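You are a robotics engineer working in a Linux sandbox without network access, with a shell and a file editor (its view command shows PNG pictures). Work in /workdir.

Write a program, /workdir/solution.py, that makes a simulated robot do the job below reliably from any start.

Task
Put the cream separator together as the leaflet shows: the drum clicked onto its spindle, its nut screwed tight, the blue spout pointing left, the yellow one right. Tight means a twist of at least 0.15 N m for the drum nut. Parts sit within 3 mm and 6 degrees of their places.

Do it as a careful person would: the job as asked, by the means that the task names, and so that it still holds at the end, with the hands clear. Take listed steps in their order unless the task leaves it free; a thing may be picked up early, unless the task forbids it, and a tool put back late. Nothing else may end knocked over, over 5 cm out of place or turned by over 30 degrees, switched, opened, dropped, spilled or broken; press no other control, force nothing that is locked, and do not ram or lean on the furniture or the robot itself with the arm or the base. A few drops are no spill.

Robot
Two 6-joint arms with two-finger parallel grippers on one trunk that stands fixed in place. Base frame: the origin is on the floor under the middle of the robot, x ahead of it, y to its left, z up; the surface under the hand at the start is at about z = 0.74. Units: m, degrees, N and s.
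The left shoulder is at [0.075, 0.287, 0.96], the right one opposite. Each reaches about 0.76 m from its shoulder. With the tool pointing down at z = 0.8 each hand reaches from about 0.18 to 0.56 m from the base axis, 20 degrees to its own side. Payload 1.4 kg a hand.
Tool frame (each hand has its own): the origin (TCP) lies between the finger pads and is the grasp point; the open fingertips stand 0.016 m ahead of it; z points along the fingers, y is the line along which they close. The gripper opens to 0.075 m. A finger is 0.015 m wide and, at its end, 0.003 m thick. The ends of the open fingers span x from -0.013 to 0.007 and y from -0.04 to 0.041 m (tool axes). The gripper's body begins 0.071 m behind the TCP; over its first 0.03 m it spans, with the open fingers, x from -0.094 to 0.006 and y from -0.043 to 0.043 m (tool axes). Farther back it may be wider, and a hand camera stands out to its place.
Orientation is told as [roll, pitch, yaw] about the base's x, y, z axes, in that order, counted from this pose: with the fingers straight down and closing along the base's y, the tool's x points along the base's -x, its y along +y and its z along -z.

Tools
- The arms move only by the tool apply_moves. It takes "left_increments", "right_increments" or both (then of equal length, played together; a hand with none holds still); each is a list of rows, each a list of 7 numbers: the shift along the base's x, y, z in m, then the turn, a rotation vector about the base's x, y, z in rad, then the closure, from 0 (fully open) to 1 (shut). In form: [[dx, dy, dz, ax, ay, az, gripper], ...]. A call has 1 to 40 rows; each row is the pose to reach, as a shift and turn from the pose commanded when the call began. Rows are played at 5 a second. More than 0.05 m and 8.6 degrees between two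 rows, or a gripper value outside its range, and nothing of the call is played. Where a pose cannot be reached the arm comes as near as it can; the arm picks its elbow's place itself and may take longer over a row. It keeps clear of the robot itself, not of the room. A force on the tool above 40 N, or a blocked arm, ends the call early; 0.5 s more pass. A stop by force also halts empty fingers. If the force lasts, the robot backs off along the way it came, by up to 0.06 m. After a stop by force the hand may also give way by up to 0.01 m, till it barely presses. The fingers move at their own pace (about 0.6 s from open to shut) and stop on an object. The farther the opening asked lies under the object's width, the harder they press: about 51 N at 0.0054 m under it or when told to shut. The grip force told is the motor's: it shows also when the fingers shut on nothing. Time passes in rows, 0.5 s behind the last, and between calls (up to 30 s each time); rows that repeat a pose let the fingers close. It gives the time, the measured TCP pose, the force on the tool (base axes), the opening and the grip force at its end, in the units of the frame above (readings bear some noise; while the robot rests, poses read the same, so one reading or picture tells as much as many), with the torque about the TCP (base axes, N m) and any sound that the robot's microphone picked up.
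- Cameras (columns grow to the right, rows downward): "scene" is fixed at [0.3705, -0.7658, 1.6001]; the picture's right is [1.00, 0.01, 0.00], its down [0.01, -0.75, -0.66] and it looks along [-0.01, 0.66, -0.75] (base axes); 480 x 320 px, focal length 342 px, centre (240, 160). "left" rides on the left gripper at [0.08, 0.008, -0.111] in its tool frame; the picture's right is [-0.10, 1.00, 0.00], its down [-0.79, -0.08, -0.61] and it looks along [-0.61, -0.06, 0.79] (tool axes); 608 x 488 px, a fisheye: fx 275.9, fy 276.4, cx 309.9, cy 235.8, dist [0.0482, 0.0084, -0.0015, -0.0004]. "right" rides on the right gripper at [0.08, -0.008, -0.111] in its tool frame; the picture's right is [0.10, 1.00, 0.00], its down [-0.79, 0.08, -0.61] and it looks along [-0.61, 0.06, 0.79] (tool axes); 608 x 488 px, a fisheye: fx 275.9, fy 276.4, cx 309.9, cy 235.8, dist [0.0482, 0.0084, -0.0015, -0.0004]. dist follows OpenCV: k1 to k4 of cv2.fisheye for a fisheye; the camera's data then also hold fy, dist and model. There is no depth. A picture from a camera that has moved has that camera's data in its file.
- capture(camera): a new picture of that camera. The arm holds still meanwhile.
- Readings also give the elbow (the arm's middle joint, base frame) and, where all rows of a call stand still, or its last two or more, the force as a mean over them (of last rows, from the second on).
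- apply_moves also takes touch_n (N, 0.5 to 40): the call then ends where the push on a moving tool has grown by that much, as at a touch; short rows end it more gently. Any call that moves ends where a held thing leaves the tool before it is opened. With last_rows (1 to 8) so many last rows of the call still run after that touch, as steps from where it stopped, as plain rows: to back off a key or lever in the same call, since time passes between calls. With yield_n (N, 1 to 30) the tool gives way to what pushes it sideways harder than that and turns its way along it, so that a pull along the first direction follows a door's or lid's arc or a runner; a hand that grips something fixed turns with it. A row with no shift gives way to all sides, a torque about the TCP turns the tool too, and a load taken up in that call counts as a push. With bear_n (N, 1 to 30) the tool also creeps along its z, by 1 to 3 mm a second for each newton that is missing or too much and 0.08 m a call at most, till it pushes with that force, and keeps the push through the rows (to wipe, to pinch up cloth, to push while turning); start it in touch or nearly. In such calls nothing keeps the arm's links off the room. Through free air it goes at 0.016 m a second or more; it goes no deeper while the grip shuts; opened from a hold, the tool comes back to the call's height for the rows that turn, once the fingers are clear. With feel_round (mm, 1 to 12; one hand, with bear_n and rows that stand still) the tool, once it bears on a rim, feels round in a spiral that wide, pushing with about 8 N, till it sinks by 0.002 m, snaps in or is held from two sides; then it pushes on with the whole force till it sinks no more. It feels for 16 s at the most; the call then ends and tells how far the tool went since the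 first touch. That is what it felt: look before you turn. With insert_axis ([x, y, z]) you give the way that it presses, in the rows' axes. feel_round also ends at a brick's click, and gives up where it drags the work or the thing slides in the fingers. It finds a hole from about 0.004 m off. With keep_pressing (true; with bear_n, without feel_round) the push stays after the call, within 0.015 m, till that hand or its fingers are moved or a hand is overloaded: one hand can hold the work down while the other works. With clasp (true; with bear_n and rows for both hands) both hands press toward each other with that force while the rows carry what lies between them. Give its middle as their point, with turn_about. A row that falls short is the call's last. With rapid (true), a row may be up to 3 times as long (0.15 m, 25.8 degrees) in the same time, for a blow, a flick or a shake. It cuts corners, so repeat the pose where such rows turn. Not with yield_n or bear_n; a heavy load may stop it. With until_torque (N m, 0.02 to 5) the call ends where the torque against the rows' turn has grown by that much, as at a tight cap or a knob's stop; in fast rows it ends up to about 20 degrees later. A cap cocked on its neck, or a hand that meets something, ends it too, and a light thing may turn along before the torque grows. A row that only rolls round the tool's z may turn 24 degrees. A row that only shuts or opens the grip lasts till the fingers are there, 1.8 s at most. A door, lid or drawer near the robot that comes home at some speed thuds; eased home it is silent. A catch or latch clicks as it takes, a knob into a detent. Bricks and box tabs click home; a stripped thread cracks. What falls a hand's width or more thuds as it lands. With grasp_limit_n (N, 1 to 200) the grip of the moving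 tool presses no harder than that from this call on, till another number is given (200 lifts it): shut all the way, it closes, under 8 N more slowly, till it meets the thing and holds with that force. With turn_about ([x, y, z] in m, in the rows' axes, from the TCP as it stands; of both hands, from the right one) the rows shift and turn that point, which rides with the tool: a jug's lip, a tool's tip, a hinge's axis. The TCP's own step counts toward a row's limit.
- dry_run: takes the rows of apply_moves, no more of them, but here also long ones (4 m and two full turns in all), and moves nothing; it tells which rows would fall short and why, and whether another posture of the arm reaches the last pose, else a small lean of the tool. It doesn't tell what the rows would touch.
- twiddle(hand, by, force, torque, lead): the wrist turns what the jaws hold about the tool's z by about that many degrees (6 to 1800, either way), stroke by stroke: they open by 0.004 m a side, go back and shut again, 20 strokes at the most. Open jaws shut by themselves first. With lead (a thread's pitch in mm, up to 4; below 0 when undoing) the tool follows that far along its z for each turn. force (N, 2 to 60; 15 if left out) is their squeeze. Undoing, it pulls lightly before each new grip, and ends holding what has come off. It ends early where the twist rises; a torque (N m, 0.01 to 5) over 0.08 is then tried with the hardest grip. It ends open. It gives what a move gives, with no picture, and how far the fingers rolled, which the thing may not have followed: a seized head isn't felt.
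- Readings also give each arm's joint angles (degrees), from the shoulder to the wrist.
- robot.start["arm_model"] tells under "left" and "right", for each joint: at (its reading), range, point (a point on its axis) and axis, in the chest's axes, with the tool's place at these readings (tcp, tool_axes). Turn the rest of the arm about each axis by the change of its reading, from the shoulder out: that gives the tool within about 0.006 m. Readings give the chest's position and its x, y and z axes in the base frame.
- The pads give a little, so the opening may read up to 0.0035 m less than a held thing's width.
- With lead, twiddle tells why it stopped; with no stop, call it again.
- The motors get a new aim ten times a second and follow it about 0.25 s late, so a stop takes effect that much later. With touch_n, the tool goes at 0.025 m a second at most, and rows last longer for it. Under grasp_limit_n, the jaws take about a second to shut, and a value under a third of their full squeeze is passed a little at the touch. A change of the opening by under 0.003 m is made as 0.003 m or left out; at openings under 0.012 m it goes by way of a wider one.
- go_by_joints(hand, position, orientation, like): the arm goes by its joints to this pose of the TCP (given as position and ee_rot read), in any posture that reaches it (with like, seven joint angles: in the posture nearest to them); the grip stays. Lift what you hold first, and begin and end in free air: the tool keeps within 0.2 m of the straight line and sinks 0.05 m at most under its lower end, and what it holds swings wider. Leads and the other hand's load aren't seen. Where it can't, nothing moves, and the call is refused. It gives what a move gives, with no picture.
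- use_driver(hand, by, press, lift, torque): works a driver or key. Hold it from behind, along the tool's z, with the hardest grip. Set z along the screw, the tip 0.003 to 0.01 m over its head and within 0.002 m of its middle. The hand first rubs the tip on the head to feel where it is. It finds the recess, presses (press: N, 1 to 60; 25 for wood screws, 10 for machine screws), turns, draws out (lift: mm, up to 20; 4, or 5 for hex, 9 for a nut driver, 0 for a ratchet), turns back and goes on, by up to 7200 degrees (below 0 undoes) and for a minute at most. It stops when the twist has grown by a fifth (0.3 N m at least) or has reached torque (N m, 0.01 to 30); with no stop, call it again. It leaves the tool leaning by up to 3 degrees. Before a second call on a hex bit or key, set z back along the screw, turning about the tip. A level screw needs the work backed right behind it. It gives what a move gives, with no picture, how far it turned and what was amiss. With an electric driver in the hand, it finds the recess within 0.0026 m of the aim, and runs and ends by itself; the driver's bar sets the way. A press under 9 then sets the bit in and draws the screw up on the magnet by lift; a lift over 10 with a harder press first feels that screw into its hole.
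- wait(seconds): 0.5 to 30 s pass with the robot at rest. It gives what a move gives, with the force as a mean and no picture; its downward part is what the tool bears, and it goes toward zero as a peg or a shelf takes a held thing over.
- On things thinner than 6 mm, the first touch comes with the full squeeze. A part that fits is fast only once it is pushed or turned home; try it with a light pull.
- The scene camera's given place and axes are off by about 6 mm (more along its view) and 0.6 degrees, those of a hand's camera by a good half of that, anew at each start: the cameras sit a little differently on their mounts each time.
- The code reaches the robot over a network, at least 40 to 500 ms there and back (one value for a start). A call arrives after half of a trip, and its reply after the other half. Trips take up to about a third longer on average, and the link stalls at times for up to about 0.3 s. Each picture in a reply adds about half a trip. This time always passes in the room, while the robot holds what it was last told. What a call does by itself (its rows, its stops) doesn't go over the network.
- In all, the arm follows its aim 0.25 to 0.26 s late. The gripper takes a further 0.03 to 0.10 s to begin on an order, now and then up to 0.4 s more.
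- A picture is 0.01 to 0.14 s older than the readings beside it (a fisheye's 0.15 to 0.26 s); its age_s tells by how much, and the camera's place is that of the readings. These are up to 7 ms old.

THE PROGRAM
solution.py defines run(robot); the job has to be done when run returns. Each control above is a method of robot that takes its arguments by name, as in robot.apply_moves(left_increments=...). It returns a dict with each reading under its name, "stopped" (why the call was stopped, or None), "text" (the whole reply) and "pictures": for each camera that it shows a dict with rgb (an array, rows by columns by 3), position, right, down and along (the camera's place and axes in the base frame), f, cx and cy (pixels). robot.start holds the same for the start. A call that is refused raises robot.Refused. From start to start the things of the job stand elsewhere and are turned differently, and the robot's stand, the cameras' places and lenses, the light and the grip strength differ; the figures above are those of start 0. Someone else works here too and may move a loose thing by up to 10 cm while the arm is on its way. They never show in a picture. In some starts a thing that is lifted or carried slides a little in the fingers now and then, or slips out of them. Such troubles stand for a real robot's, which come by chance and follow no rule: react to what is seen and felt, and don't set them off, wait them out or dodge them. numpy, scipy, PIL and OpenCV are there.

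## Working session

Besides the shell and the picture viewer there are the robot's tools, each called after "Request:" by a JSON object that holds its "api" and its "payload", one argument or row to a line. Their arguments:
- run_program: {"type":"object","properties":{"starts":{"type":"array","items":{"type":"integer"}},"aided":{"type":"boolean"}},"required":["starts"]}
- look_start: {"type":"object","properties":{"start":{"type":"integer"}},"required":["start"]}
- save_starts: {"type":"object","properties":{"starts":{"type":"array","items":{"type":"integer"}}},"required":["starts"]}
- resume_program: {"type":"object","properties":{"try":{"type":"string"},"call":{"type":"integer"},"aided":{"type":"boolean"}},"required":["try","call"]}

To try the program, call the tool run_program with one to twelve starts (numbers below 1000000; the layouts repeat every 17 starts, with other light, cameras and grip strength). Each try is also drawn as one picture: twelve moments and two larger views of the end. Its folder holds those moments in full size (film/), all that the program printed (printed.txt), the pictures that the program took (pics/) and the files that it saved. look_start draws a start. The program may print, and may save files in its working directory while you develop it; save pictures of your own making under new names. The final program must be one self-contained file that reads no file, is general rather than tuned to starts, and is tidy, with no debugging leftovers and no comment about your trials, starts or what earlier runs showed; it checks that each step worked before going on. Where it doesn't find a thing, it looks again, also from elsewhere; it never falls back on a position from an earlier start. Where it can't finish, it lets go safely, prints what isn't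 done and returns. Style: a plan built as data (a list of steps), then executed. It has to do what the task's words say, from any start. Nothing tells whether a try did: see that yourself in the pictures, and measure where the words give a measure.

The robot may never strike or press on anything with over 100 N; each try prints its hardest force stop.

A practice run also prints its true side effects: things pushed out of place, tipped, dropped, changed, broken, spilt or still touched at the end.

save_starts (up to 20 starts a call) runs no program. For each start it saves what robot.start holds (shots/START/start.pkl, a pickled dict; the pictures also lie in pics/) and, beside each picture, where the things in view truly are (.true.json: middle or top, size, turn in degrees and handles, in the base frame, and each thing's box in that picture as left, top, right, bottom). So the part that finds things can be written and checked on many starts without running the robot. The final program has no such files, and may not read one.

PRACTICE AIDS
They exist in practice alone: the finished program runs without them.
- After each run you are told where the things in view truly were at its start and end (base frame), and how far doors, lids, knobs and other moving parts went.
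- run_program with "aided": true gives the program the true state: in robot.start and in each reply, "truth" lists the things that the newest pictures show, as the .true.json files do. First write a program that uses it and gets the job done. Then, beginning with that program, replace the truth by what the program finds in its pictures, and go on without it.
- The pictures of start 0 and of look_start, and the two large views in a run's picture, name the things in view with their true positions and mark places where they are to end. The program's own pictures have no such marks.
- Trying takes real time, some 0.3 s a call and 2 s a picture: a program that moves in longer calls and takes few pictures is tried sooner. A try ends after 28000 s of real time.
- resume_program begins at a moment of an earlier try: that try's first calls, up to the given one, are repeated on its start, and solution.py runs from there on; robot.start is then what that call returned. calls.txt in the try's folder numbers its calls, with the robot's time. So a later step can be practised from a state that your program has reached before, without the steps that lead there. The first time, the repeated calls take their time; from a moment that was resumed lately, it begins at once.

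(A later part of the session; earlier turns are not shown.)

View /workdir/v/a.png

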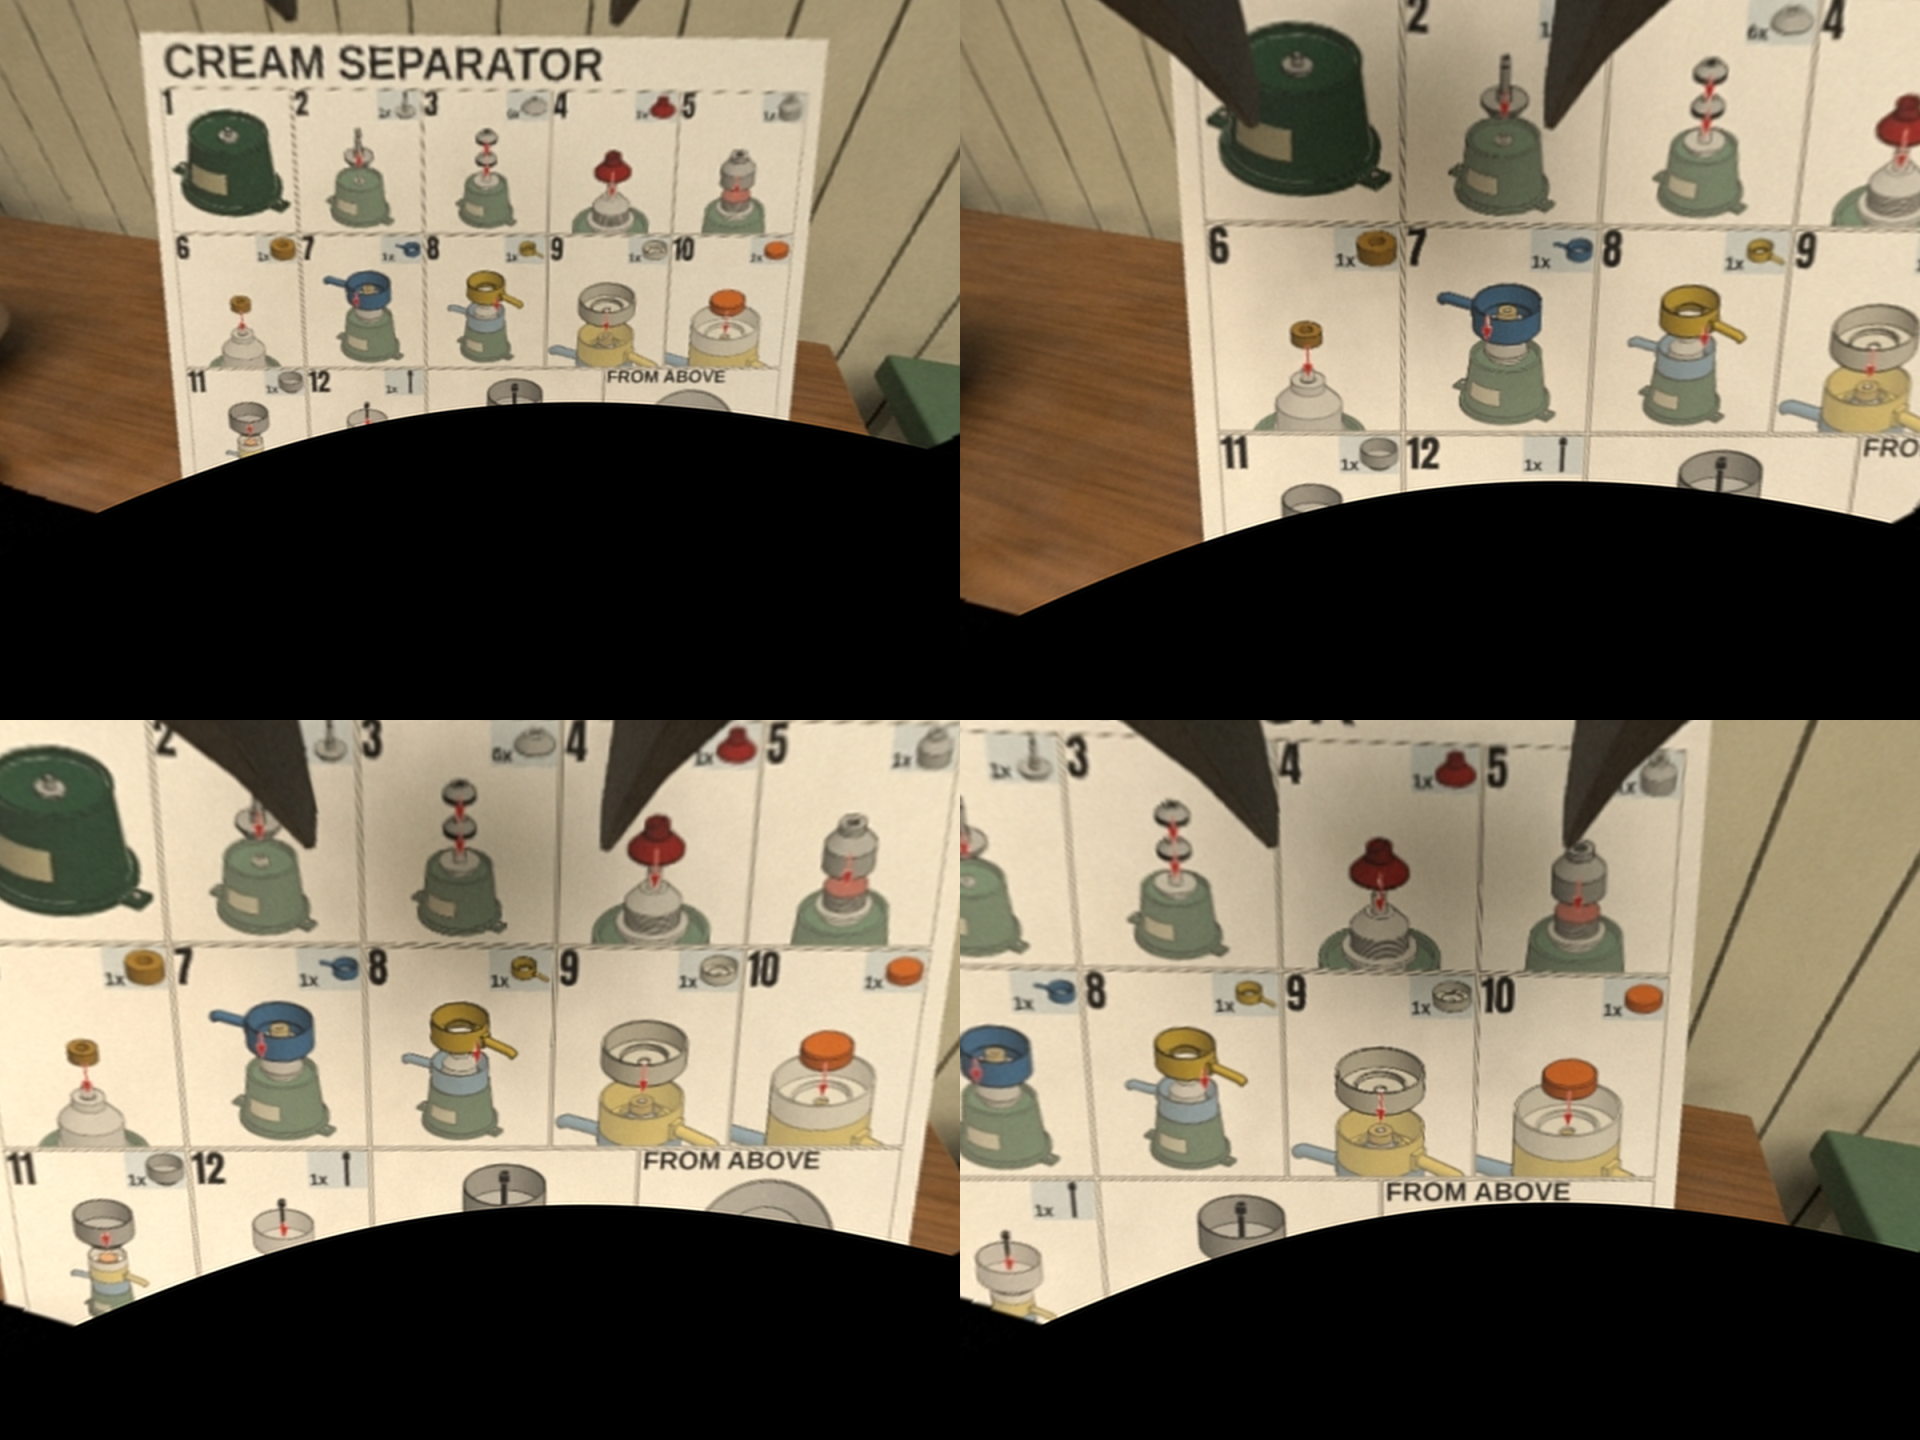

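View /workdir/v/b.png

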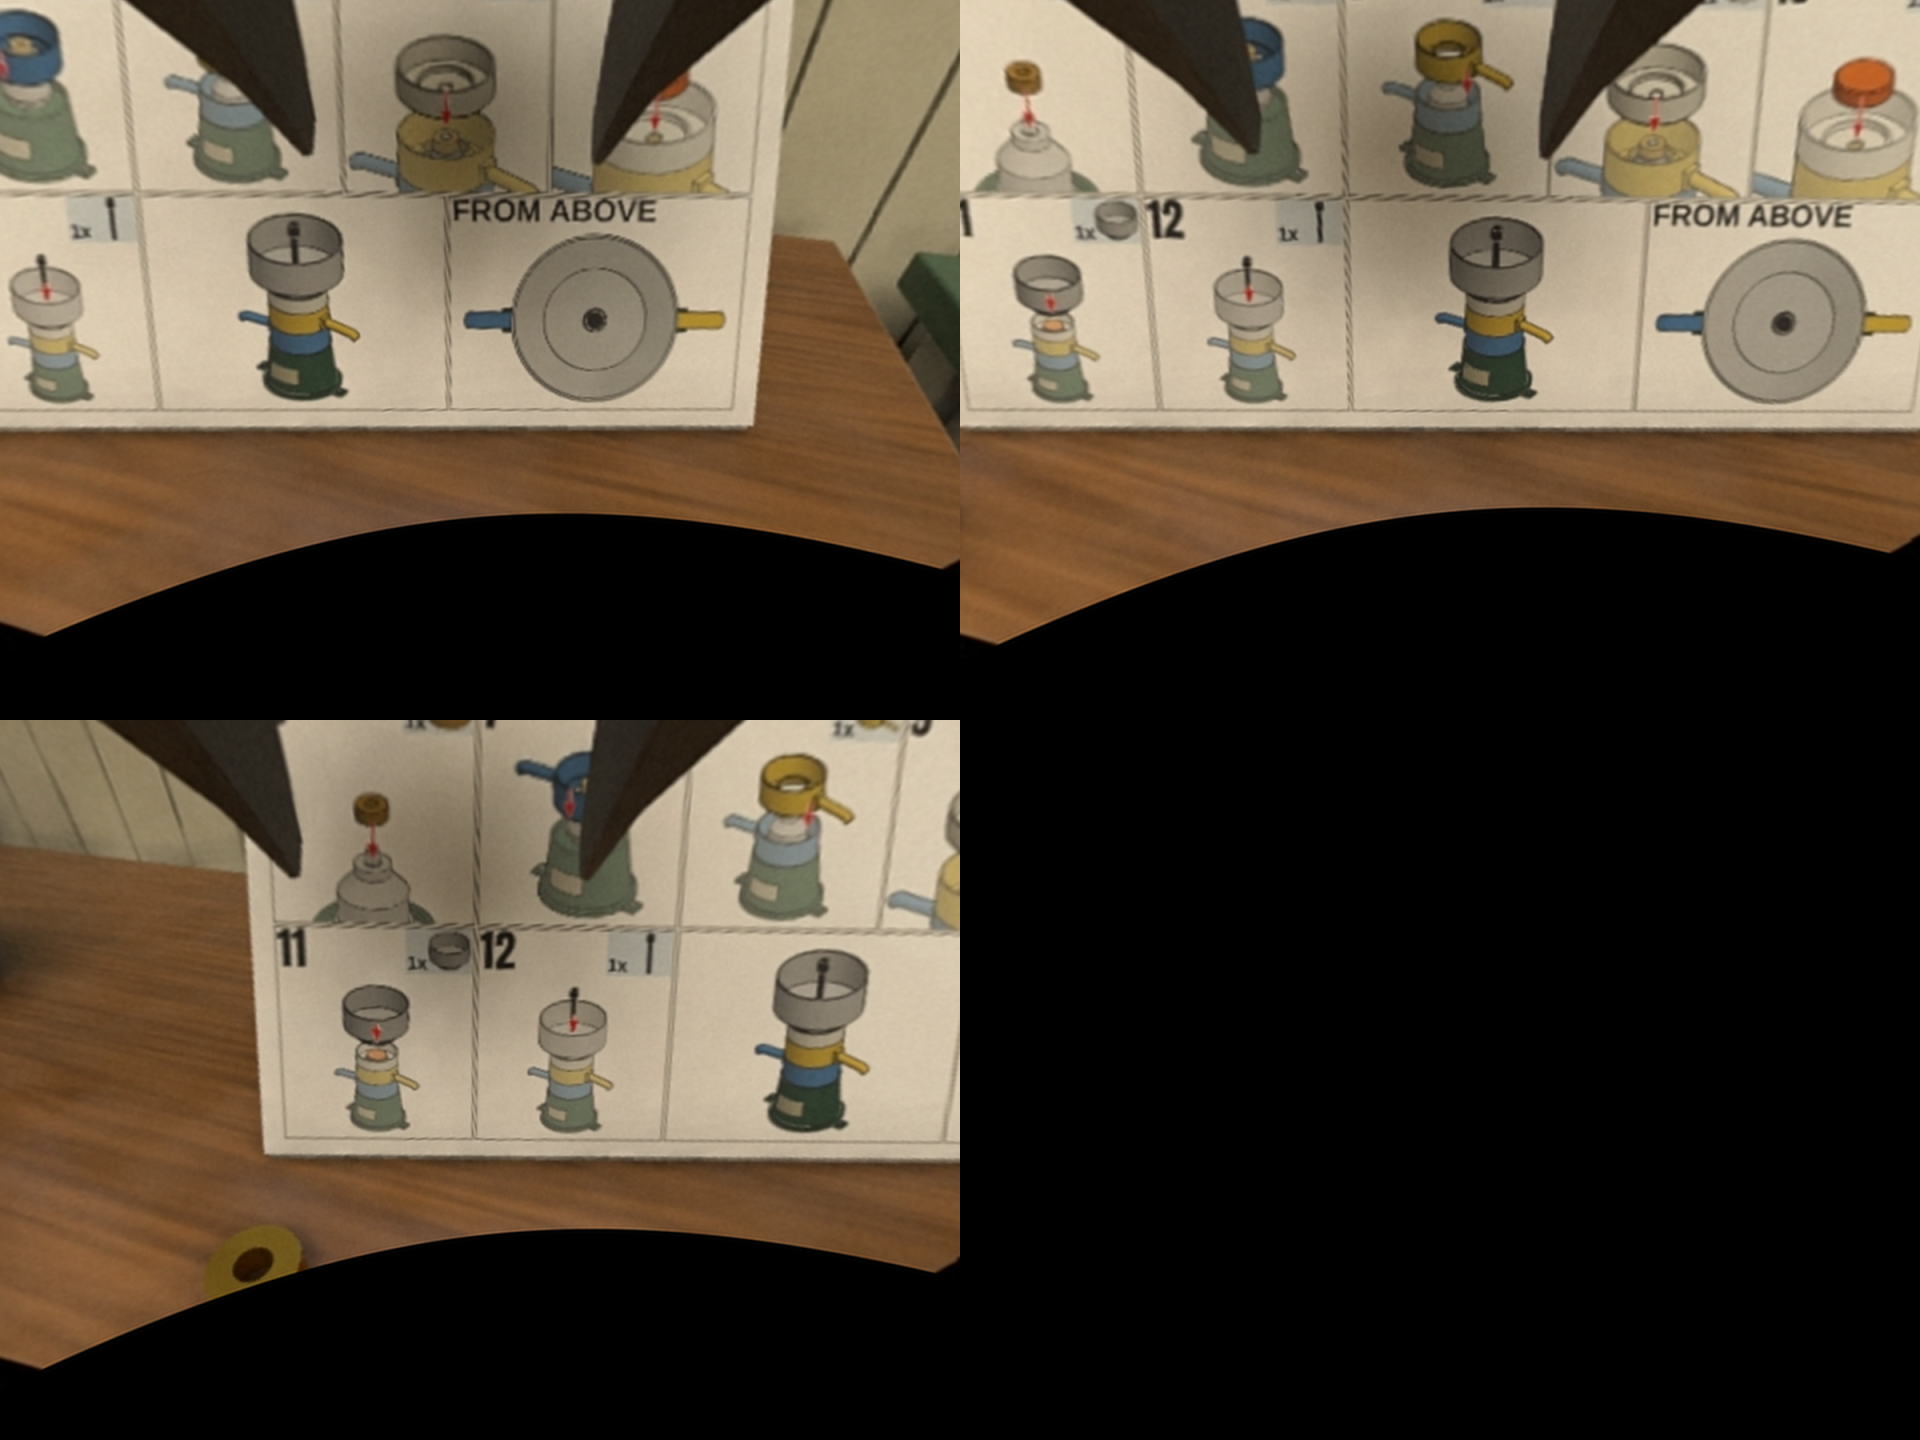

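```bash
cd /workdir; cat > fitk.py <<'E'
from kin import *
from scipy.optimize import least_squares
def Rz(a): c,s=np.cos(a),np.sin(a); return np.array([[c,-s,0],[s,c,0],[0,0,1]])
def Ry(a): c,s=np.cos(a),np.sin(a); return np.array([[c,0,s],[0,1,0],[-s,0,c]])
def Rx(a): c,s=np.cos(a),np.sin(a); return np.array([[1,0,0],[0,c,-s],[0,s,c]])
def fk(q,side,c):
    # q: yaw, sh, el, wp, wy, roll
    R=Rz(-side*q[0]); p=np.array([0.06,0.3*side,0.96])+R@[c[0],0,0]
    R=R@Ry(q[1]); p=p+R@[0,0,c[1]]
    R=R@Ry(q[2]); p=p+R@[-c[3],0,c[2]]
    R=R@Ry(q[3]); p=p+R@[0,0,c[4]]
    R=R@Rx(-side*(q[4]-np.pi/2))@Rz(-side*q[5])
    return p+R@[c[5],c[7],c[6]],R
D=[]
for s in range(17):
    d=pickle.load(open(f'shots/{s}/start.pkl','rb'))
    for h,side in (('left',1),('right',-1)):
        m=d['arm_model'][h]; D.append((np.radians(np.delete(m['at'],2)),side,np.array(m['tcp'])+[0,0,0.96],np.array(m['tool_axes']).T))
    print(s,d['left_position'],d['right_position'],d['chest position'],d['pictures']['left']['f'],d['pictures']['right']['f'],d['pictures']['left']['cx'],d['pictures']['left']['dist'])
    for h in ('left','right'):
        m=d['arm_model'][h];R=np.array(m['tool_axes']).T; p=d['pictures'][h]
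        if s<3: print('   ',np.round(R.T@(p['position']-np.array(d[h+'_position'])),4),np.round(R.T@p['right'],4),np.round(R.T@p['down'],4),np.round(R.T@p['along'],4))
c0=[0.02,0.264,0.245,0.06,0.074,0.044,0.1667,0]
print(fk(D[0][0],1,c0),D[0][2:]); print(fk(D[1][0],-1,c0),D[1][2:])
for q,s,p,R in D[:8]:
    a,b=fk(q,s,c0); print(np.round((a-p)*1000,2),np.round(np.degrees(Rot.from_matrix(b@R.T).as_rotvec()),2))
E
python3 fitk.py
```

```text
0 [0.2573, 0.0947, 0.999] [0.3018, -0.1396, 0.9985] [-0.0001, -0.0001, 0.96] 275.9 275.9 309.9 [ 0.0482  0.0084 -0.0015 -0.0004]
    [ 0.0798  0.0073 -0.111 ] [-9.770e-02  9.953e-01  4.000e-04] [-0.7876 -0.077  -0.6113] [-0.6085 -0.0599  0.7912]
    [ 0.08   -0.0069 -0.1109] [9.700e-02 9.953e-01 2.000e-04] [-0.7875  0.0768 -0.6115] [-0.6086  0.0592  0.7913]
1 [0.2941, 0.1553, 0.9992] [0.3103, -0.1215, 0.9991] [0.0, 0.0001, 0.9599] 275.9 275.9 309.9 [ 0.0482  0.0084 -0.0015 -0.0004]
    [ 0.081   0.0072 -0.1111] [-9.660e-02  9.953e-01 -6.000e-04] [-0.7879 -0.0769 -0.611 ] [-0.6082 -0.0587  0.7916]
    [ 0.08   -0.0086 -0.1111] [ 9.840e-02  9.951e-01 -8.000e-04] [-0.7878  0.0775 -0.611 ] [-0.6079  0.0609  0.7917]
2 [0.31, 0.1232, 0.999] [0.2971, -0.1495, 0.9986] [0.0001, -0.0, 0.9599] 275.9 275.9 309.9 [ 0.0482  0.0084 -0.0015 -0.0004]
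    [ 0.0803  0.0085 -0.1113] [-0.0992  0.995   0.0011] [-0.7869 -0.0778 -0.6122] [-0.6091 -0.0617  0.7907]
    [ 0.0811 -0.0077 -0.1109] [0.0954 0.9954 0.0012] [-0.7872  0.0762 -0.6119] [-0.6093  0.0574  0.7908]
3 [0.2634, 0.0781, 0.9995] [0.3016, -0.1528, 1.0011] [0.0001, 0.0, 0.9599] 275.9 275.9 309.9 [ 0.0482  0.0084 -0.0015 -0.0004]
4 [0.2587, 0.0894, 0.9982] [0.2982, -0.1469, 0.9986] [-0.0, 0.0001, 0.9599] 275.9 275.9 309.9 [ 0.0482  0.0084 -0.0015 -0.0004]
5 [0.2596, 0.0768, 0.9998] [0.3504, -0.2313, 0.9991] [-0.0001, 0.0001, 0.96] 275.9 275.9 309.9 [ 0.0482  0.0084 -0.0015 -0.0004]
6 [0.2557, 0.091, 0.9989] [0.2964, -0.1499, 0.9985] [-0.0, -0.0001, 0.9601] 275.9 275.9 309.9 [ 0.0482  0.0084 -0.0015 -0.0004]
7 [0.3007, 0.1415, 0.999] [0.2903, -0.1611, 0.9986] [-0.0001, 0.0, 0.96] 275.9 275.9 309.9 [ 0.0482  0.0084 -0.0015 -0.0004]
8 [0.256, 0.0939, 0.9989] [0.3202, -0.2307, 1.0294] [-0.0, -0.0001, 0.9599] 275.9 275.9 309.9 [ 0.0482  0.0084 -0.0015 -0.0004]
9 [0.2659, 0.0641, 0.9995] [0.3007, -0.304, 0.9967] [0.0, -0.0, 0.9601] 275.9 275.9 309.9 [ 0.0482  0.0084 -0.0015 -0.0004]
10 [0.2571, 0.0859, 0.9992] [0.3115, -0.1153, 0.9993] [0.0001, 0.0, 0.9601] 275.9 275.9 309.9 [ 0.0482  0.0084 -0.0015 -0.0004]
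11 [0.2703, 0.0434, 0.9998] [0.2862, -0.1698, 0.998] [0.0002, 0.0, 0.96] 275.9 275.9 309.9 [ 0.0482  0.0084 -0.0015 -0.0004]
12 [0.3115, 0.1244, 0.9991] [0.2836, -0.1796, 0.9979] [0.0, 0.0002, 0.96] 275.9 275.9 309.9 [ 0.0482  0.0084 -0.0015 -0.0004]
13 [0.2958, 0.1504, 1.022] [0.2588, -0.0888, 0.9983] [-0.0001, -0.0001, 0.9599] 275.9 275.9 309.9 [ 0.0482  0.0084 -0.0015 -0.0004]
14 [0.2645, 0.0697, 1.0001] [0.3301, -0.2145, 0.9983] [0.0, 0.0001, 0.96] 275.9 275.9 309.9 [ 0.0482  0.0084 -0.0015 -0.0004]
15 [0.3046, 0.1362, 0.9985] [0.2983, -0.1453, 0.9984] [0.0001, -0.0001, 0.9601] 275.9 275.9 309.9 [ 0.0482  0.0084 -0.0015 -0.0004]
16 [0.2934, 0.1604, 0.9983] [0.2662, -0.0498, 1.0183] [0.0, -0.0, 0.96] 275.9 275.9 309.9 [ 0.0482  0.0084 -0.0015 -0.0004]
(array([0.25726454, 0.09463183, 0.99861107]), array([[-0.99988919,  0.0092318 ,  0.01167849],
       [ 0.00920667,  0.99995519, -0.00220365],
       [-0.01169831, -0.00209588, -0.99992938]])) (array([0.2573, 0.0947, 0.999 ]), array([[-0.9999,  0.0092,  0.0116],
       [ 0.0091,  1.    , -0.002 ],
       [-0.0116, -0.0019, -0.9999]]))
(array([ 0.30180336, -0.13937855,  0.99811311]), array([[-9.99940911e-01, -1.08465748e-02,  7.26021115e-04],
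       [-1.08389425e-02,  9.99893237e-01,  9.79963523e-03],
       [-8.32236079e-04,  9.79118688e-03, -9.99951719e-01]])) (array([ 0.3018, -0.1394,  0.9985]), array([[-9.999e-01, -1.090e-02,  8.000e-04],
       [-1.090e-02,  9.999e-01,  9.800e-03],
       [-1.000e-03,  9.800e-03, -1.000e+00]]))
[-0.04 -0.07 -0.39] [-0.01 -0.01 -0.  ]
[ 0.    0.02 -0.39] [-0.    0.01 -0.  ]
[-0.01  0.01 -0.41] [ 0.01  0.   -0.01]
[ 0.03 -0.05 -0.42] [-0. -0. -0.]
[ 0.01  0.02 -0.33] [-0.   -0.    0.01]
[ 0.   -0.06 -0.41] [ 0. -0. -0.]
[ 0.01  0.04 -0.45] [0.   0.01 0.01]
[ 0.03  0.02 -0.44] [-0.   -0.   -0.01]
```

```bash
cd /workdir; cat > arm.py <<'E'
import numpy as np
from scipy.spatial.transform import Rotation as Rot
DOWN=np.diag([-1.,1,-1])
SIDE={'left':1,'right':-1}
LO=np.radians([-148,-88,2,-88,2,-118]); HI=np.radians([173,118,175,88,178,118])
def Rz(a): c,s=np.cos(a),np.sin(a); return np.array([[c,-s,0],[s,c,0],[0,0,1]])
def Ry(a): c,s=np.cos(a),np.sin(a); return np.array([[c,0,s],[0,1,0],[-s,0,c]])
def Rx(a): c,s=np.cos(a),np.sin(a); return np.array([[1,0,0],[0,c,-s],[0,s,c]])
def rot_of(rpy): return Rot.from_euler('xyz',rpy,degrees=True).as_matrix()@DOWN
def chain(h,q):
    s=SIDE[h]; P=[];A=[]
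    R=Rz(-s*q[0]); p=np.array([0.06,0.3*s,0.96]); P.append(p); A.append(np.array([0,0,-s*1.]))
    p=p+R@[0.02,0,0]; P.append(p); A.append(R[:,1])
    R=R@Ry(q[1]); p=p+R@[0,0,0.264]; P.append(p); A.append(R[:,1])
    R=R@Ry(q[2]); p=p+R@[-0.06,0,0.245]; P.append(p); A.append(R[:,1])
    R=R@Ry(q[3]); p=p+R@[0,0,0.074]; P.append(p); A.append(-s*R[:,0])
    R=R@Rx(-s*(q[4]-np.pi/2)); P.append(p); A.append(-s*R[:,2])
    R=R@Rz(-s*q[5])
    return p+R@[0.044,0,0.1663],R,np.array(P),np.array(A)
def fk(h,q): return chain(h,q)[:2]
def jac(h,q):
    p,R,P,A=chain(h,q); return np.vstack([np.cross(A,p-P).T,A.T])
def ik(h,p,R):
    s=SIDE[h]; w=p-R@[0.044,0,0.1663]-[0.06,0.3*s,0.96]
    yaw=np.arctan2(w[1],w[0]); M=Rz(-yaw)@R; z=M[:,2]
    pitch=np.arctan2(z[0],z[2])%(2*np.pi); b=-np.arcsin(np.clip(z[1],-1,1))
    N=Rx(-b)@Ry(-pitch)@M; roll=np.arctan2(N[1,0],N[0,0])
    r=np.hypot(w[0],w[1])-0.02-0.074*np.sin(pitch); v=w[2]-0.074*np.cos(pitch)
    a,c=0.264,np.hypot(0.245,0.06); k=(r*r+v*v-a*a-c*c)/(2*a*c)
    if abs(k)>=1: return None
    e=np.arccos(k); sh=np.arctan2(r,v)-np.arctan2(c*np.sin(e),a+c*np.cos(e)); el=e+np.arctan2(0.06,0.245)
    return np.array([-s*yaw,sh,el,pitch-sh-el,np.pi/2-s*b,-s*roll])
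def margin(h,p,R):
    q=ik(h,np.array(p),R)
    if q is None: return -99
    lo=LO.copy(); lo[2]=np.radians(14)
    return np.degrees(min((q-lo).min(),(HI-q).min()))
def ori(yaw,pitch=0,roll=0): return Rz(np.radians(yaw))@Ry(-np.radians(pitch))@Rx(np.radians(roll))@DOWN
E
python3 - <<'E'
from arm import *
for h in SIDE:
  for _ in range(3):
    q=np.radians([20,20,80,50,90,0])+np.random.randn(6)*0.3
    print(np.abs(ik(h,*fk(h,q))-q).max())
# reach (distance from the yaw axis) vs height and tilt
for z in [0.75,0.8,0.85,0.92,1.0,1.05,1.1,1.15,1.2]:
    out=[]
    for pitch,roll7 in [(0,0),(0,90),(0,110),(15,0),(30,0),(45,0),(60,0)]:
        ok=[d for d in np.arange(0.05,0.9,0.005) if margin('right',[0.06+d,-0.3,z],ori(0,pitch)@Rz(np.radians(roll7)))>3]
        out.append(f'{pitch}/{roll7}: '+(f'{ok[0]:.2f}-{ok[-1]:.2f}' if ok else '---------'))
    print(z,'  '.join(out))
E
cat > hdr.py <<'E'
import pickle
class Rig:
    def __init__(s,robot):
        s.r=robot; st=robot.start; s.last=st; s.log=[]; s.g={'left':0,'right':0}
        s.cmd={h:[np.array(st[h+'_position']),rot_of(st[h+'_ee_rot'])] for h in SIDE}
    def rec(s,kind,h,r,**kw):
        d={k:v for k,v in r.items() if k not in('pictures','text')}
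        s.log.append(dict(kind=kind,h=h,cmd=[x.copy() for x in s.cmd[h]],r=d,**kw))
    def go(s,h,p,R,g=None,step=0.03,hold=3,**kw):
        if g is not None: s.g[h]=g
        p0,Ra=s.cmd[h]; d=np.array(p)-p0; w=Rot.from_matrix(R@Ra.T).as_rotvec()
        n=int(max(np.linalg.norm(d)/step,np.linalg.norm(w)/0.13))+1
        rows=[list(d*(i+1)/n)+list(w*(i+1)/n)+[s.g[h]] for i in range(n)]
        rows+=[rows[-1]]*hold
        r=s.r.apply_moves(**{h+'_increments':rows},**kw); s.cmd[h]=[np.array(p),R]; s.last=r
        s.rec('move',h,r)
        if r['stopped']: print('STOP',r['text'])
        return r
    def cap(s,h):
        r=s.r.capture(camera=h); s.rec('cap',h,s.last,pic=r['pictures'][h],truth=r.get('truth')); return r['pictures'][h]
    def save(s): pickle.dump(s.log,open('log.pkl','wb'))
E
cat > exp1.py <<'E'
def run(robot):
    G=Rig(robot); rng=np.random.default_rng(0)
    park={'left':[0.25,0.5,1.05],'right':[0.25,-0.5,1.05]}
    G.go('left',park['left'],ori(20))
    views={'right':[((0.44,0.10,0.93),30,0),((0.36,0.04,0.93),40,0),((0.35,0.0,0.88),40,0),((0.33,0.04,0.90),60,20),((0.30,0.0,0.82),30,0),((0.33,-0.03,0.82),-10,0),((0.33,-0.03,0.84),-50,0),((0.27,-0.06,0.82),40,10),
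                    ((0.30,-0.14,0.83),0,0),((0.345,-0.23,0.81),0,0),((0.33,-0.32,0.82),0,25),((0.43,-0.145,0.83),20,0),((0.42,-0.145,0.83),20,25),((0.50,-0.14,0.82),20,10),((0.51,-0.134,0.79),20,15),((0.45,-0.15,0.93),20,15),((0.43,-0.32,0.92),0,0),((0.40,-0.32,0.90),0,35),((0.4,-0.25,1.05),0,0),((0.42,-0.05,1.05),30,0),((0.3,-0.1,1.1),50,10)],
           'left':[((0.44,0.10,0.93),-30,0),((0.40,0.11,0.88),-30,0),((0.36,0.13,0.90),-30,30),((0.31,0.12,0.86),-40,0),((0.28,0.127,0.83),-60,20),((0.32,0.29,0.88),0,0),((0.28,0.29,0.83),0,10),((0.3,0.30,0.85),70,0),((0.3,0.30,0.85),-70,0),((0.45,0.31,0.88),0,0),((0.41,0.31,0.84),0,25),((0.43,0.33,0.85),70,10),((0.50,0.50,0.87),20,10),((0.49,0.52,0.82),20,25),((0.55,0.25,0.93),-10,15),((0.62,0.23,0.92),-10,30),((0.53,0.24,0.90),-10,45),((0.52,0.09,0.9),-25,25),((0.4,0.2,1.05),0,0),((0.42,0.05,1.05),-30,0),((0.3,0.1,1.1),-50,10)]}
    for h in ('right','left'):
        for p,yaw,pitch in views[h]:
            R=ori(yaw,pitch); m=margin(h,p,R)
            if m<2: print('skip',h,p,m); continue
            c=G.cmd[h][0]; top=max(c[2],p[2])+0.05
            if min(c[2],p[2])<0.92:
                G.go(h,[c[0],c[1],top],G.cmd[h][1],hold=0)
                G.go(h,[p[0],p[1],top],R,hold=0)
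            G.go(h,p,R); G.cap(h)
        G.go(h,park[h],ori(20*SIDE[h]))
    G.save()
E
cat arm.py hdr.py exp1.py > solution.py
```

```text
3.3306690738754696e-16
4.440892098500626e-16
4.440892098500626e-16
1.1102230246251565e-15
6.661338147750939e-16
2.220446049250313e-16
0.75 0/0: 0.07-0.49  0/90: 0.10-0.53  0/110: 0.12-0.54  15/0: 0.13-0.55  30/0: 0.20-0.61  45/0: 0.26-0.67  60/0: 0.33-0.71
0.8 0/0: 0.05-0.48  0/90: 0.07-0.52  0/110: 0.08-0.54  15/0: 0.09-0.54  30/0: 0.17-0.61  45/0: 0.25-0.67  60/0: 0.30-0.72
0.85 0/0: 0.05-0.47  0/90: 0.05-0.51  0/110: 0.05-0.53  15/0: 0.05-0.53  30/0: 0.07-0.60  45/0: 0.20-0.66  60/0: 0.29-0.71
0.92 0/0: 0.05-0.43  0/90: 0.05-0.47  0/110: 0.06-0.49  15/0: 0.05-0.51  30/0: 0.05-0.58  45/0: 0.11-0.64  60/0: 0.18-0.70
1.0 0/0: 0.12-0.33  0/90: 0.16-0.37  0/110: 0.17-0.38  15/0: 0.08-0.46  30/0: 0.06-0.54  45/0: 0.09-0.61  60/0: 0.12-0.68
1.05 0/0: ---------  0/90: ---------  0/110: ---------  15/0: 0.14-0.39  30/0: 0.09-0.50  45/0: 0.09-0.58  60/0: 0.12-0.65
1.1 0/0: ---------  0/90: ---------  0/110: ---------  15/0: ---------  30/0: 0.14-0.45  45/0: 0.09-0.54  60/0: 0.12-0.62
1.15 0/0: ---------  0/90: ---------  0/110: ---------  15/0: ---------  30/0: 0.27-0.32  45/0: 0.12-0.49  60/0: 0.12-0.58
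1.2 0/0: ---------  0/90: ---------  0/110: ---------  15/0: ---------  30/0: ---------  45/0: 0.19-0.42  60/0: 0.12-0.53
```

Request:
{"api": "run_program", "payload": {
  "starts": [0],
  "aided": true
}}

```text
start 0: the program ran to its end; ended at 172 s after 131 calls; force stops 5, the hardest at 137 N; side effects: none; picture: runs/004_start0/film.png
truly, at the start (base frame, m): cone disc middle [0.255, -0.142, 0.771], turned -91.0 degrees; cone disc middle [0.253, -0.23, 0.771], turned -91.0 degrees; cone disc middle [0.252, -0.318, 0.771], turned -91.0 degrees; cone disc middle [0.343, -0.144, 0.771], turned -91.0 degrees; cone disc middle [0.341, -0.232, 0.771], turned -91.0 degrees; cone disc middle [0.34, -0.32, 0.771], turned -91.0 degrees; top disc middle [0.431, -0.145, 0.777], turned -91.0 degrees; drum hood middle [0.281, 0.127, 0.769], turned 82.0 degrees; skim spout middle [0.282, 0.287, 0.765], turned 91.0 degrees; cream spout middle [0.423, 0.311, 0.765], turned 93.0 degrees; float chamber middle [0.503, 0.524, 0.758], turned 24.0 degrees; milk float middle [0.524, 0.069, 0.748], turned -125.0 degrees; milk tank middle [0.603, 0.228, 0.79], turned -100.0 degrees; tank stopper middle [0.428, -0.321, 0.813], turned -91.0 degrees; drum bottom middle [0.3, -0.002, 0.762], turned -9.0 degrees; drum nut middle [0.512, -0.134, 0.746], turned -156.0 degrees
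truly, at the end (base frame, m): cone disc middle [0.278, -0.168, 0.771], turned -82.0 degrees; cone disc middle [0.29, -0.255, 0.771], turned -82.0 degrees; cone disc middle [0.302, -0.342, 0.771], turned -82.0 degrees; cone disc middle [0.365, -0.156, 0.771], turned -82.0 degrees; cone disc middle [0.377, -0.243, 0.771], turned -82.0 degrees; cone disc middle [0.389, -0.33, 0.771], turned -82.0 degrees; top disc middle [0.452, -0.144, 0.777], turned -82.0 degrees; drum hood middle [0.281, 0.127, 0.769], turned 82.0 degrees; skim spout middle [0.309, 0.266, 0.765], turned 87.0 degrees; cream spout middle [0.423, 0.311, 0.765], turned 93.0 degrees; float chamber middle [0.503, 0.524, 0.758], turned 24.0 degrees; milk float middle [0.524, 0.069, 0.748], turned -125.0 degrees; milk tank middle [0.603, 0.228, 0.79], turned -100.0 degrees; tank stopper middle [0.478, -0.318, 0.813], turned -71.0 degrees; drum bottom middle [0.3, -0.002, 0.762], turned -9.0 degrees; drum nut middle [0.512, -0.134, 0.746], turned -156.0 degrees
 joints allow a turn about the tool's z of: [10.0, -50.0]
chest position: [-0.0001, -0.0002, 0.96]
chest axes: [[1.0, 0.0, 0.0001], [0.0, 1.0, 0.0001], [-0.0001, -0.0001, 1.0]]
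stops so far: 3, the hardest at 137 N
stopped in row 5 (left hand): the force on the tool passed its limit at 68 N (the readings are from after the stop); the commanded pose is now the measured one
STOP t: 106.2
left_position: [0.2034, 0.2386, 0.7878]
left_ee_rot: [3.7, 2.3, -19.9]
left_contact_force: [-1.0, -2.7, 5.2]
left_mean force: [-7.27, -4.31, 37.93]
left_ft_torque: [0.19, -0.44, -0.06]
left_width: 0.075
left_grip_force: 0.0
left_joint angles: [25.4, 7.0, 0.0, 147.8, 27.9, 93.5, 5.5]
left_elbow: [0.1071, 0.2781, 1.2221]
right_position: [0.2335, -0.5943, 1.0298]
right_ee_rot: [4.2, -5.5, -52.4]
right_contact_force: [-0.1, 0.4, -1.1]
right_mean force: [1.15, 0.44, 0.46]
right_ft_torque: [0.0, -0.02, 0.01]
right_width: 0.075
right_grip_force: 0.0
right_joint angles: [-60.8, 22.7, 0.0, 65.1, 87.3, 85.0, -8.5]
right_elbow: [0.1201, -0.4069, 1.2031]
left joints allow a turn about the tool's z of: [10.0, -50.0]
chest position: [-0.0002, -0.0002, 0.96]
chest axes: [[1.0, 0.0, 0.0001], [0.0, 1.0, 0.0001], [-0.0001, -0.0001, 1.0]]
stops so far: 4, the hardest at 137 N
stopped in row 4 (left hand): the force on the tool passed its limit at 51 N (the readings are from after the stop); the commanded pose is now the measured one
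STOP t: 115.3
left_position: [0.2162, 0.2353, 0.7999]
left_ee_rot: [-2.3, 16.6, 48.4]
left_contact_force: [1.1, 0.3, 0.2]
left_ft_torque: [-0.06, -0.17, -0.06]
left_width: 0.075
left_grip_force: 0.1
left_joint angles: [-1.8, 10.8, 0.0, 145.3, 33.7, 76.5, 45.8]
left_elbow: [0.1289, 0.3021, 1.2191]
right_position: [0.2336, -0.5942, 1.0298]
right_ee_rot: [4.2, -5.5, -52.4]
right_contact_force: [-0.7, 0.8, 0.7]
right_ft_torque: [0.01, 0.0, 0.02]
right_width: 0.075
right_grip_force: 0.1
right_joint angles: [-60.8, 22.7, 0.0, 65.1, 87.3, 85.0, -8.4]
right_elbow: [0.1201, -0.4069, 1.2031]
left joints allow a turn about the tool's z of: [120.0, -20.0]
chest position: [-0.0001, -0.0001, 0.96]
chest axes: [[1.0, 0.0, 0.0], [0.0, 1.0, 0.0], [0.0, 0.0, 1.0]]
stops so far: 5, the hardest at 137 N
stopped in row 3 (left hand): the force on the tool passed its limit at 48 N (the readings are from after the stop); the commanded pose is now the measured one
skip left (0.4, 0.2, 1.05) -15.229582686000438
skip left (0.42, 0.05, 1.05) -99
skip left (0.3, 0.1, 1.1) -10.077042354715958
```

```bash
cd /workdir; ls runs/004_start0; grep -E "^stopped|skip" runs/004_start0/printed.txt; python3 - <<'E'
import pickle,numpy as np
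from arm import *
L=pickle.load(open('runs/004_start0/log.pkl','rb'))
np.set_printoptions(suppress=True,linewidth=200,precision=3)
for i,e in enumerate(L):
    h=e['h']; r=e['r']
    if e['kind']=='move' and i<75: print(i,h,r['t'],e['cmd'][0],np.round(Rot.from_matrix(e['cmd'][1]@DOWN).as_euler('xyz',degrees=True)),r[h+'_position'],r[h+'_ee_rot'],r[h+'_contact_force'],r['stopped'])
E
```

```text
calls.txt
film
film.png
log.pkl
pics
printed.txt
solution.py
skip right (0.44, 0.1, 0.93) -99
skip right (0.36, 0.04, 0.93) -99
stopped in row 6 (right hand): the force on the tool passed its limit at 137 N (the readings are from after the stop); the commanded pose is now the measured one
stopped in row 5 (right hand): the force on the tool passed its limit at 50 N (the readings are from after the stop); the commanded pose is now the measured one
skip right (0.4, -0.25, 1.05) -12.899519957411988
skip right (0.42, -0.05, 1.05) -99
skip right (0.3, -0.1, 1.1) -10.077042354715958
skip left (0.44, 0.1, 0.93) 1.7230214896540075
stopped in row 5 (left hand): the force on the tool passed its limit at 68 N (the readings are from after the stop); the commanded pose is now the measured one
stopped in row 4 (left hand): the force on the tool passed its limit at 51 N (the readings are from after the stop); the commanded pose is now the measured one
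stopped in row 3 (left hand): the force on the tool passed its limit at 48 N (the readings are from after the stop); the commanded pose is now the measured one
skip left (0.4, 0.2, 1.05) -15.229582686000438
skip left (0.42, 0.05, 1.05) -99
skip left (0.3, 0.1, 1.1) -10.077042354715958
0 left 2.6 [0.25 0.5  1.05] [ 0.  0. 20.] [0.2526, 0.3721, 1.0326] [0.7, -0.8, 14.8] [-3.1, -1.0, -3.6] None
1 right 3.8 [ 0.302 -0.14   1.048] [ 1. -0.  1.] [0.3024, -0.1391, 1.0287] [1.1, -1.1, 0.7] [-3.9, -1.8, -3.2] None
2 right 4.6 [0.35  0.    1.048] [ 0.  0. 40.] [0.3018, -0.1301, 1.0277] [0.9, -0.6, 2.8] [-3.4, -2.6, -3.9] None
3 right 7.1 [0.35 0.   0.88] [ 0.  0. 40.] [0.3107, -0.1248, 0.8656] [1.1, -1.1, 3.5] [0.8, 0.4, 1.8] None
5 right 8.8 [0.35 0.   0.95] [ 0.  0. 40.] [0.3118, -0.1248, 0.9201] [1.1, -1.1, 3.5] [0.3, 0.2, -2.2] None
6 right 10.3 [0.33 0.04 0.95] [  0. -20.  60.] [0.284, -0.0963, 0.9261] [11.2, -13.6, 20.5] [2.2, 1.4, 1.4] None
7 right 12.0 [0.33 0.04 0.9 ] [  0. -20.  60.] [0.2879, -0.0914, 0.884] [12.4, -16.7, 21.3] [0.4, 0.4, 1.4] None
9 right 13.3 [0.33 0.04 0.95] [  0. -20.  60.] [0.2924, -0.0884, 0.924] [12.7, -17.7, 21.2] [0.5, 0.1, -0.9] None
10 right 15.0 [0.3  0.   0.95] [ 0.  0. 30.] [0.2552, -0.1266, 0.9279] [2.2, -1.2, -3.5] [-3.6, -2.0, -2.3] None
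11 right 17.3 [0.3  0.   0.82] [ 0.  0. 30.] [0.2573, -0.1271, 0.8047] [1.4, -0.4, -5.7] [0.5, 0.4, 1.4] None
13 right 18.7 [0.3  0.   0.87] [ 0.  0. 30.] [0.2581, -0.1276, 0.8417] [1.6, -0.7, -5.7] [0.7, -0.1, -1.1] None
14 right 20.6 [ 0.33 -0.03  0.87] [  0.   0. -10.] [0.2887, -0.1559, 0.8467] [0.9, 0.0, -43.6] [3.2, 1.9, -0.5] None
15 right 22.3 [ 0.33 -0.03  0.82] [  0.   0. -10.] [0.289, -0.1551, 0.8036] [1.4, -0.2, -45.2] [0.0, 0.8, 1.7] None
17 right 23.8 [ 0.33 -0.03  0.89] [  0.   0. -10.] [0.2886, -0.1557, 0.8632] [1.6, -0.3, -45.4] [0.0, -0.4, -0.7] None
18 right 25.7 [ 0.33 -0.03  0.89] [  0.   0. -50.] [0.2885, -0.1565, 0.8687] [0.6, 0.2, -83.3] [3.6, 1.8, 0.2] None
19 right 27.4 [ 0.33 -0.03  0.84] [  0.   0. -50.] [0.288, -0.157, 0.8249] [0.8, 0.2, -85.5] [-0.2, -0.4, 1.7] None
21 right 28.8 [ 0.33 -0.03  0.89] [  0.   0. -50.] [0.2904, -0.1559, 0.8643] [1.6, 0.5, -85.5] [0.8, 0.4, -1.2] None
22 right 32.1 [ 0.27 -0.06  0.89] [ -0. -10.  40.] [0.2271, -0.1899, 0.8698] [5.7, -7.7, 0.6] [3.0, 1.1, 1.2] None
23 right 34.0 [ 0.27 -0.06  0.82] [ -0. -10.  40.] [0.2284, -0.1898, 0.8035] [6.3, -8.8, 2.9] [-1.2, 1.0, 1.9] None
25 right 35.5 [ 0.27 -0.06  0.88] [ -0. -10.  40.] [0.2312, -0.1881, 0.8533] [6.7, -9.7, 3.1] [-0.4, -0.1, -2.2] None
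26 right 37.5 [ 0.3  -0.14  0.88] [0. 0. 0.] [0.2544, -0.2669, 0.8563] [1.5, -0.7, -34.2] [-3.0, 0.6, -1.6] None
27 right 39.2 [ 0.3  -0.14  0.83] [0. 0. 0.] [0.2594, -0.2677, 0.8132] [1.3, -0.5, -35.3] [-0.2, 0.0, 2.3] None
29 right 40.5 [ 0.3  -0.14  0.88] [0. 0. 0.] [0.2635, -0.2682, 0.8541] [1.9, -1.3, -35.5] [-0.4, 0.5, -0.5] None
30 right 42.0 [ 0.345 -0.23   0.88 ] [0. 0. 0.] [0.3022, -0.3566, 0.86] [0.9, -1.1, -37.5] [-3.1, 0.7, -0.7] None
31 right 44.0 [ 0.345 -0.23   0.81 ] [0. 0. 0.] [0.3052, -0.3591, 0.796] [0.8, -0.8, -36.4] [0.3, 0.3, 2.2] None
33 right 45.3 [ 0.345 -0.23   0.87 ] [0. 0. 0.] [0.3083, -0.36, 0.8432] [1.1, -1.7, -36.4] [-0.1, -0.1, -0.2] None
34 right 46.8 [ 0.33 -0.32  0.87] [  0. -25.   0.] [0.2803, -0.4472, 0.8469] [14.3, -17.2, -40.7] [2.1, -3.0, 0.1] None
35 right 48.5 [ 0.33 -0.32  0.82] [  0. -25.   0.] [0.2856, -0.4483, 0.8033] [15.4, -20.3, -39.2] [-0.1, 0.0, 2.3] None
37 right 50.1 [ 0.33 -0.32  0.88] [  0. -25.   0.] [0.2887, -0.4512, 0.8539] [15.5, -21.1, -39.2] [1.4, 2.1, -2.4] None
38 right 52.2 [ 0.43  -0.145  0.88 ] [ 0.  0. 20.] [0.3933, -0.2733, 0.8605] [2.3, -2.8, -15.2] [-2.8, 0.4, -0.6] None
39 right 53.9 [ 0.43  -0.145  0.83 ] [ 0.  0. 20.] [0.3868, -0.2748, 0.8172] [0.6, -0.3, -15.5] [-0.1, -1.0, 1.5] None
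41 right 55.3 [ 0.43  -0.145  0.88 ] [ 0.  0. 20.] [0.3888, -0.2735, 0.8501] [0.6, -0.6, -15.5] [0.0, -0.4, -1.6] None
42 right 56.8 [ 0.42  -0.145  0.88 ] [  0. -25.  20.] [0.366, -0.2759, 0.8542] [13.7, -17.0, -19.0] [3.1, 0.8, 0.8] None
43 right 58.4 [ 0.42  -0.145  0.83 ] [  0. -25.  20.] [0.3773, -0.2743, 0.8117] [15.5, -20.6, -19.1] [-0.2, -0.2, 1.9] None
45 right 59.8 [ 0.42  -0.145  0.88 ] [  0. -25.  20.] [0.3832, -0.2741, 0.8546] [16.0, -22.0, -19.2] [-0.2, 0.0, -1.8] None
46 right 61.1 [ 0.5  -0.14  0.88] [  0. -10.  20.] [0.4586, -0.2694, 0.8609] [8.3, -10.5, -16.7] [-2.9, -1.4, -0.2] None
47 right 62.8 [ 0.5  -0.14  0.82] [  0. -10.  20.] [0.4559, -0.2742, 0.8079] [5.4, -8.2, -16.7] [-0.8, -0.4, 1.6] stopped in row 6 (right hand): the force on the tool passed its limit at 137 N (the readings are from after the stop); the commanded pose is now the measured one
49 right 64.2 [ 0.5  -0.14  0.87] [  0. -10.  20.] [0.4533, -0.2738, 0.8501] [5.2, -7.6, -16.6] [0.2, -0.6, -0.8] None
50 right 65.0 [ 0.51  -0.134  0.87 ] [ -0. -15.  20.] [0.4534, -0.271, 0.8522] [6.6, -8.8, -16.7] [5.0, 0.3, 0.3] None
51 right 66.6 [ 0.51  -0.134  0.79 ] [ -0. -15.  20.] [0.4561, -0.2729, 0.806] [6.9, -10.9, -17.1] [0.0, -0.3, 3.1] stopped in row 5 (right hand): the force on the tool passed its limit at 50 N (the readings are from after the stop); the commanded pose is now the measured one
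53 right 69.0 [ 0.51  -0.134  0.98 ] [ -0. -15.  20.] [0.4655, -0.2729, 0.9882] [7.3, -12.3, -17.3] [0.1, 0.0, -1.4] None
54 right 70.3 [ 0.45 -0.15  0.98] [ -0. -15.  20.] [0.3949, -0.2865, 0.9944] [6.1, -9.5, -17.5] [3.3, 0.0, 2.3] None
55 right 72.0 [ 0.45 -0.15  0.93] [ -0. -15.  20.] [0.3939, -0.2869, 0.9447] [6.2, -9.8, -17.2] [3.9, 0.9, 1.4] None
57 right 74.8 [ 0.43 -0.32  0.92] [0. 0. 0.] [0.3762, -0.4539, 0.9352] [-1.4, 1.0, -37.0] [-5.9, 2.0, -2.1] None
59 right 76.2 [ 0.43 -0.32  0.97] [0. 0. 0.] [0.3833, -0.4579, 0.9889] [-1.0, -1.3, -36.8] [-3.7, 2.2, -1.3] None
60 right 77.8 [ 0.4  -0.32  0.97] [  0. -35.   0.] [0.3365, -0.4552, 0.9823] [18.0, -22.8, -41.8] [2.2, -2.0, 1.5] None
61 right 79.7 [ 0.4  -0.32  0.9 ] [  0. -35.   0.] [0.3449, -0.4587, 0.9218] [19.6, -26.6, -41.6] [0.7, 0.8, 1.0] None
63 right 82.3 [ 0.25 -0.5   1.05] [  0.   0. -20.] [0.2371, -0.5991, 1.0288] [4.4, -7.2, -52.5] [-2.4, 4.4, -2.6] None
64 left 83.2 [0.25 0.5  1.1 ] [ 0.  0. 20.] [0.2544, 0.3742, 1.0348] [0.6, -1.1, 13.8] [-1.9, -0.7, -2.3] None
65 left 85.3 [0.4  0.11 1.1 ] [  0.   0. -30.] [0.3161, 0.2045, 1.0339] [0.0, -1.6, -8.0] [-4.0, 2.6, -3.1] None
66 left 88.2 [0.4  0.11 0.88] [  0.   0. -30.] [0.3194, 0.2041, 0.8182] [-0.1, -2.0, -7.6] [0.2, -0.5, 1.1] None
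68 left 89.7 [0.4  0.11 0.95] [  0.   0. -30.] [0.3176, 0.2052, 0.8748] [-0.1, -1.8, -7.6] [-0.4, -1.1, -1.6] None
69 left 91.4 [0.36 0.13 0.95] [ -0. -30. -30.] [0.2723, 0.2299, 0.8816] [-10.4, -26.7, -4.1] [0.7, -1.8, 1.2] None
70 left 93.2 [0.36 0.13 0.9 ] [ -0. -30. -30.] [0.2788, 0.2271, 0.8387] [-11.2, -29.4, -4.3] [-0.6, -0.1, 2.2] None
72 left 94.8 [0.36 0.13 0.95] [ -0. -30. -30.] [0.2783, 0.2294, 0.8805] [-11.5, -29.3, -4.0] [-0.8, -1.0, -2.4] None
73 left 96.5 [0.31 0.12 0.95] [  0.   0. -40.] [0.2293, 0.2168, 0.8806] [-0.7, -3.2, -17.9] [-2.4, 1.7, -1.6] None
74 left 98.6 [0.31 0.12 0.86] [  0.   0. -40.] [0.2206, 0.2193, 0.8023] [0.4, 0.3, -17.7] [-0.6, -1.1, 11.6] None
```

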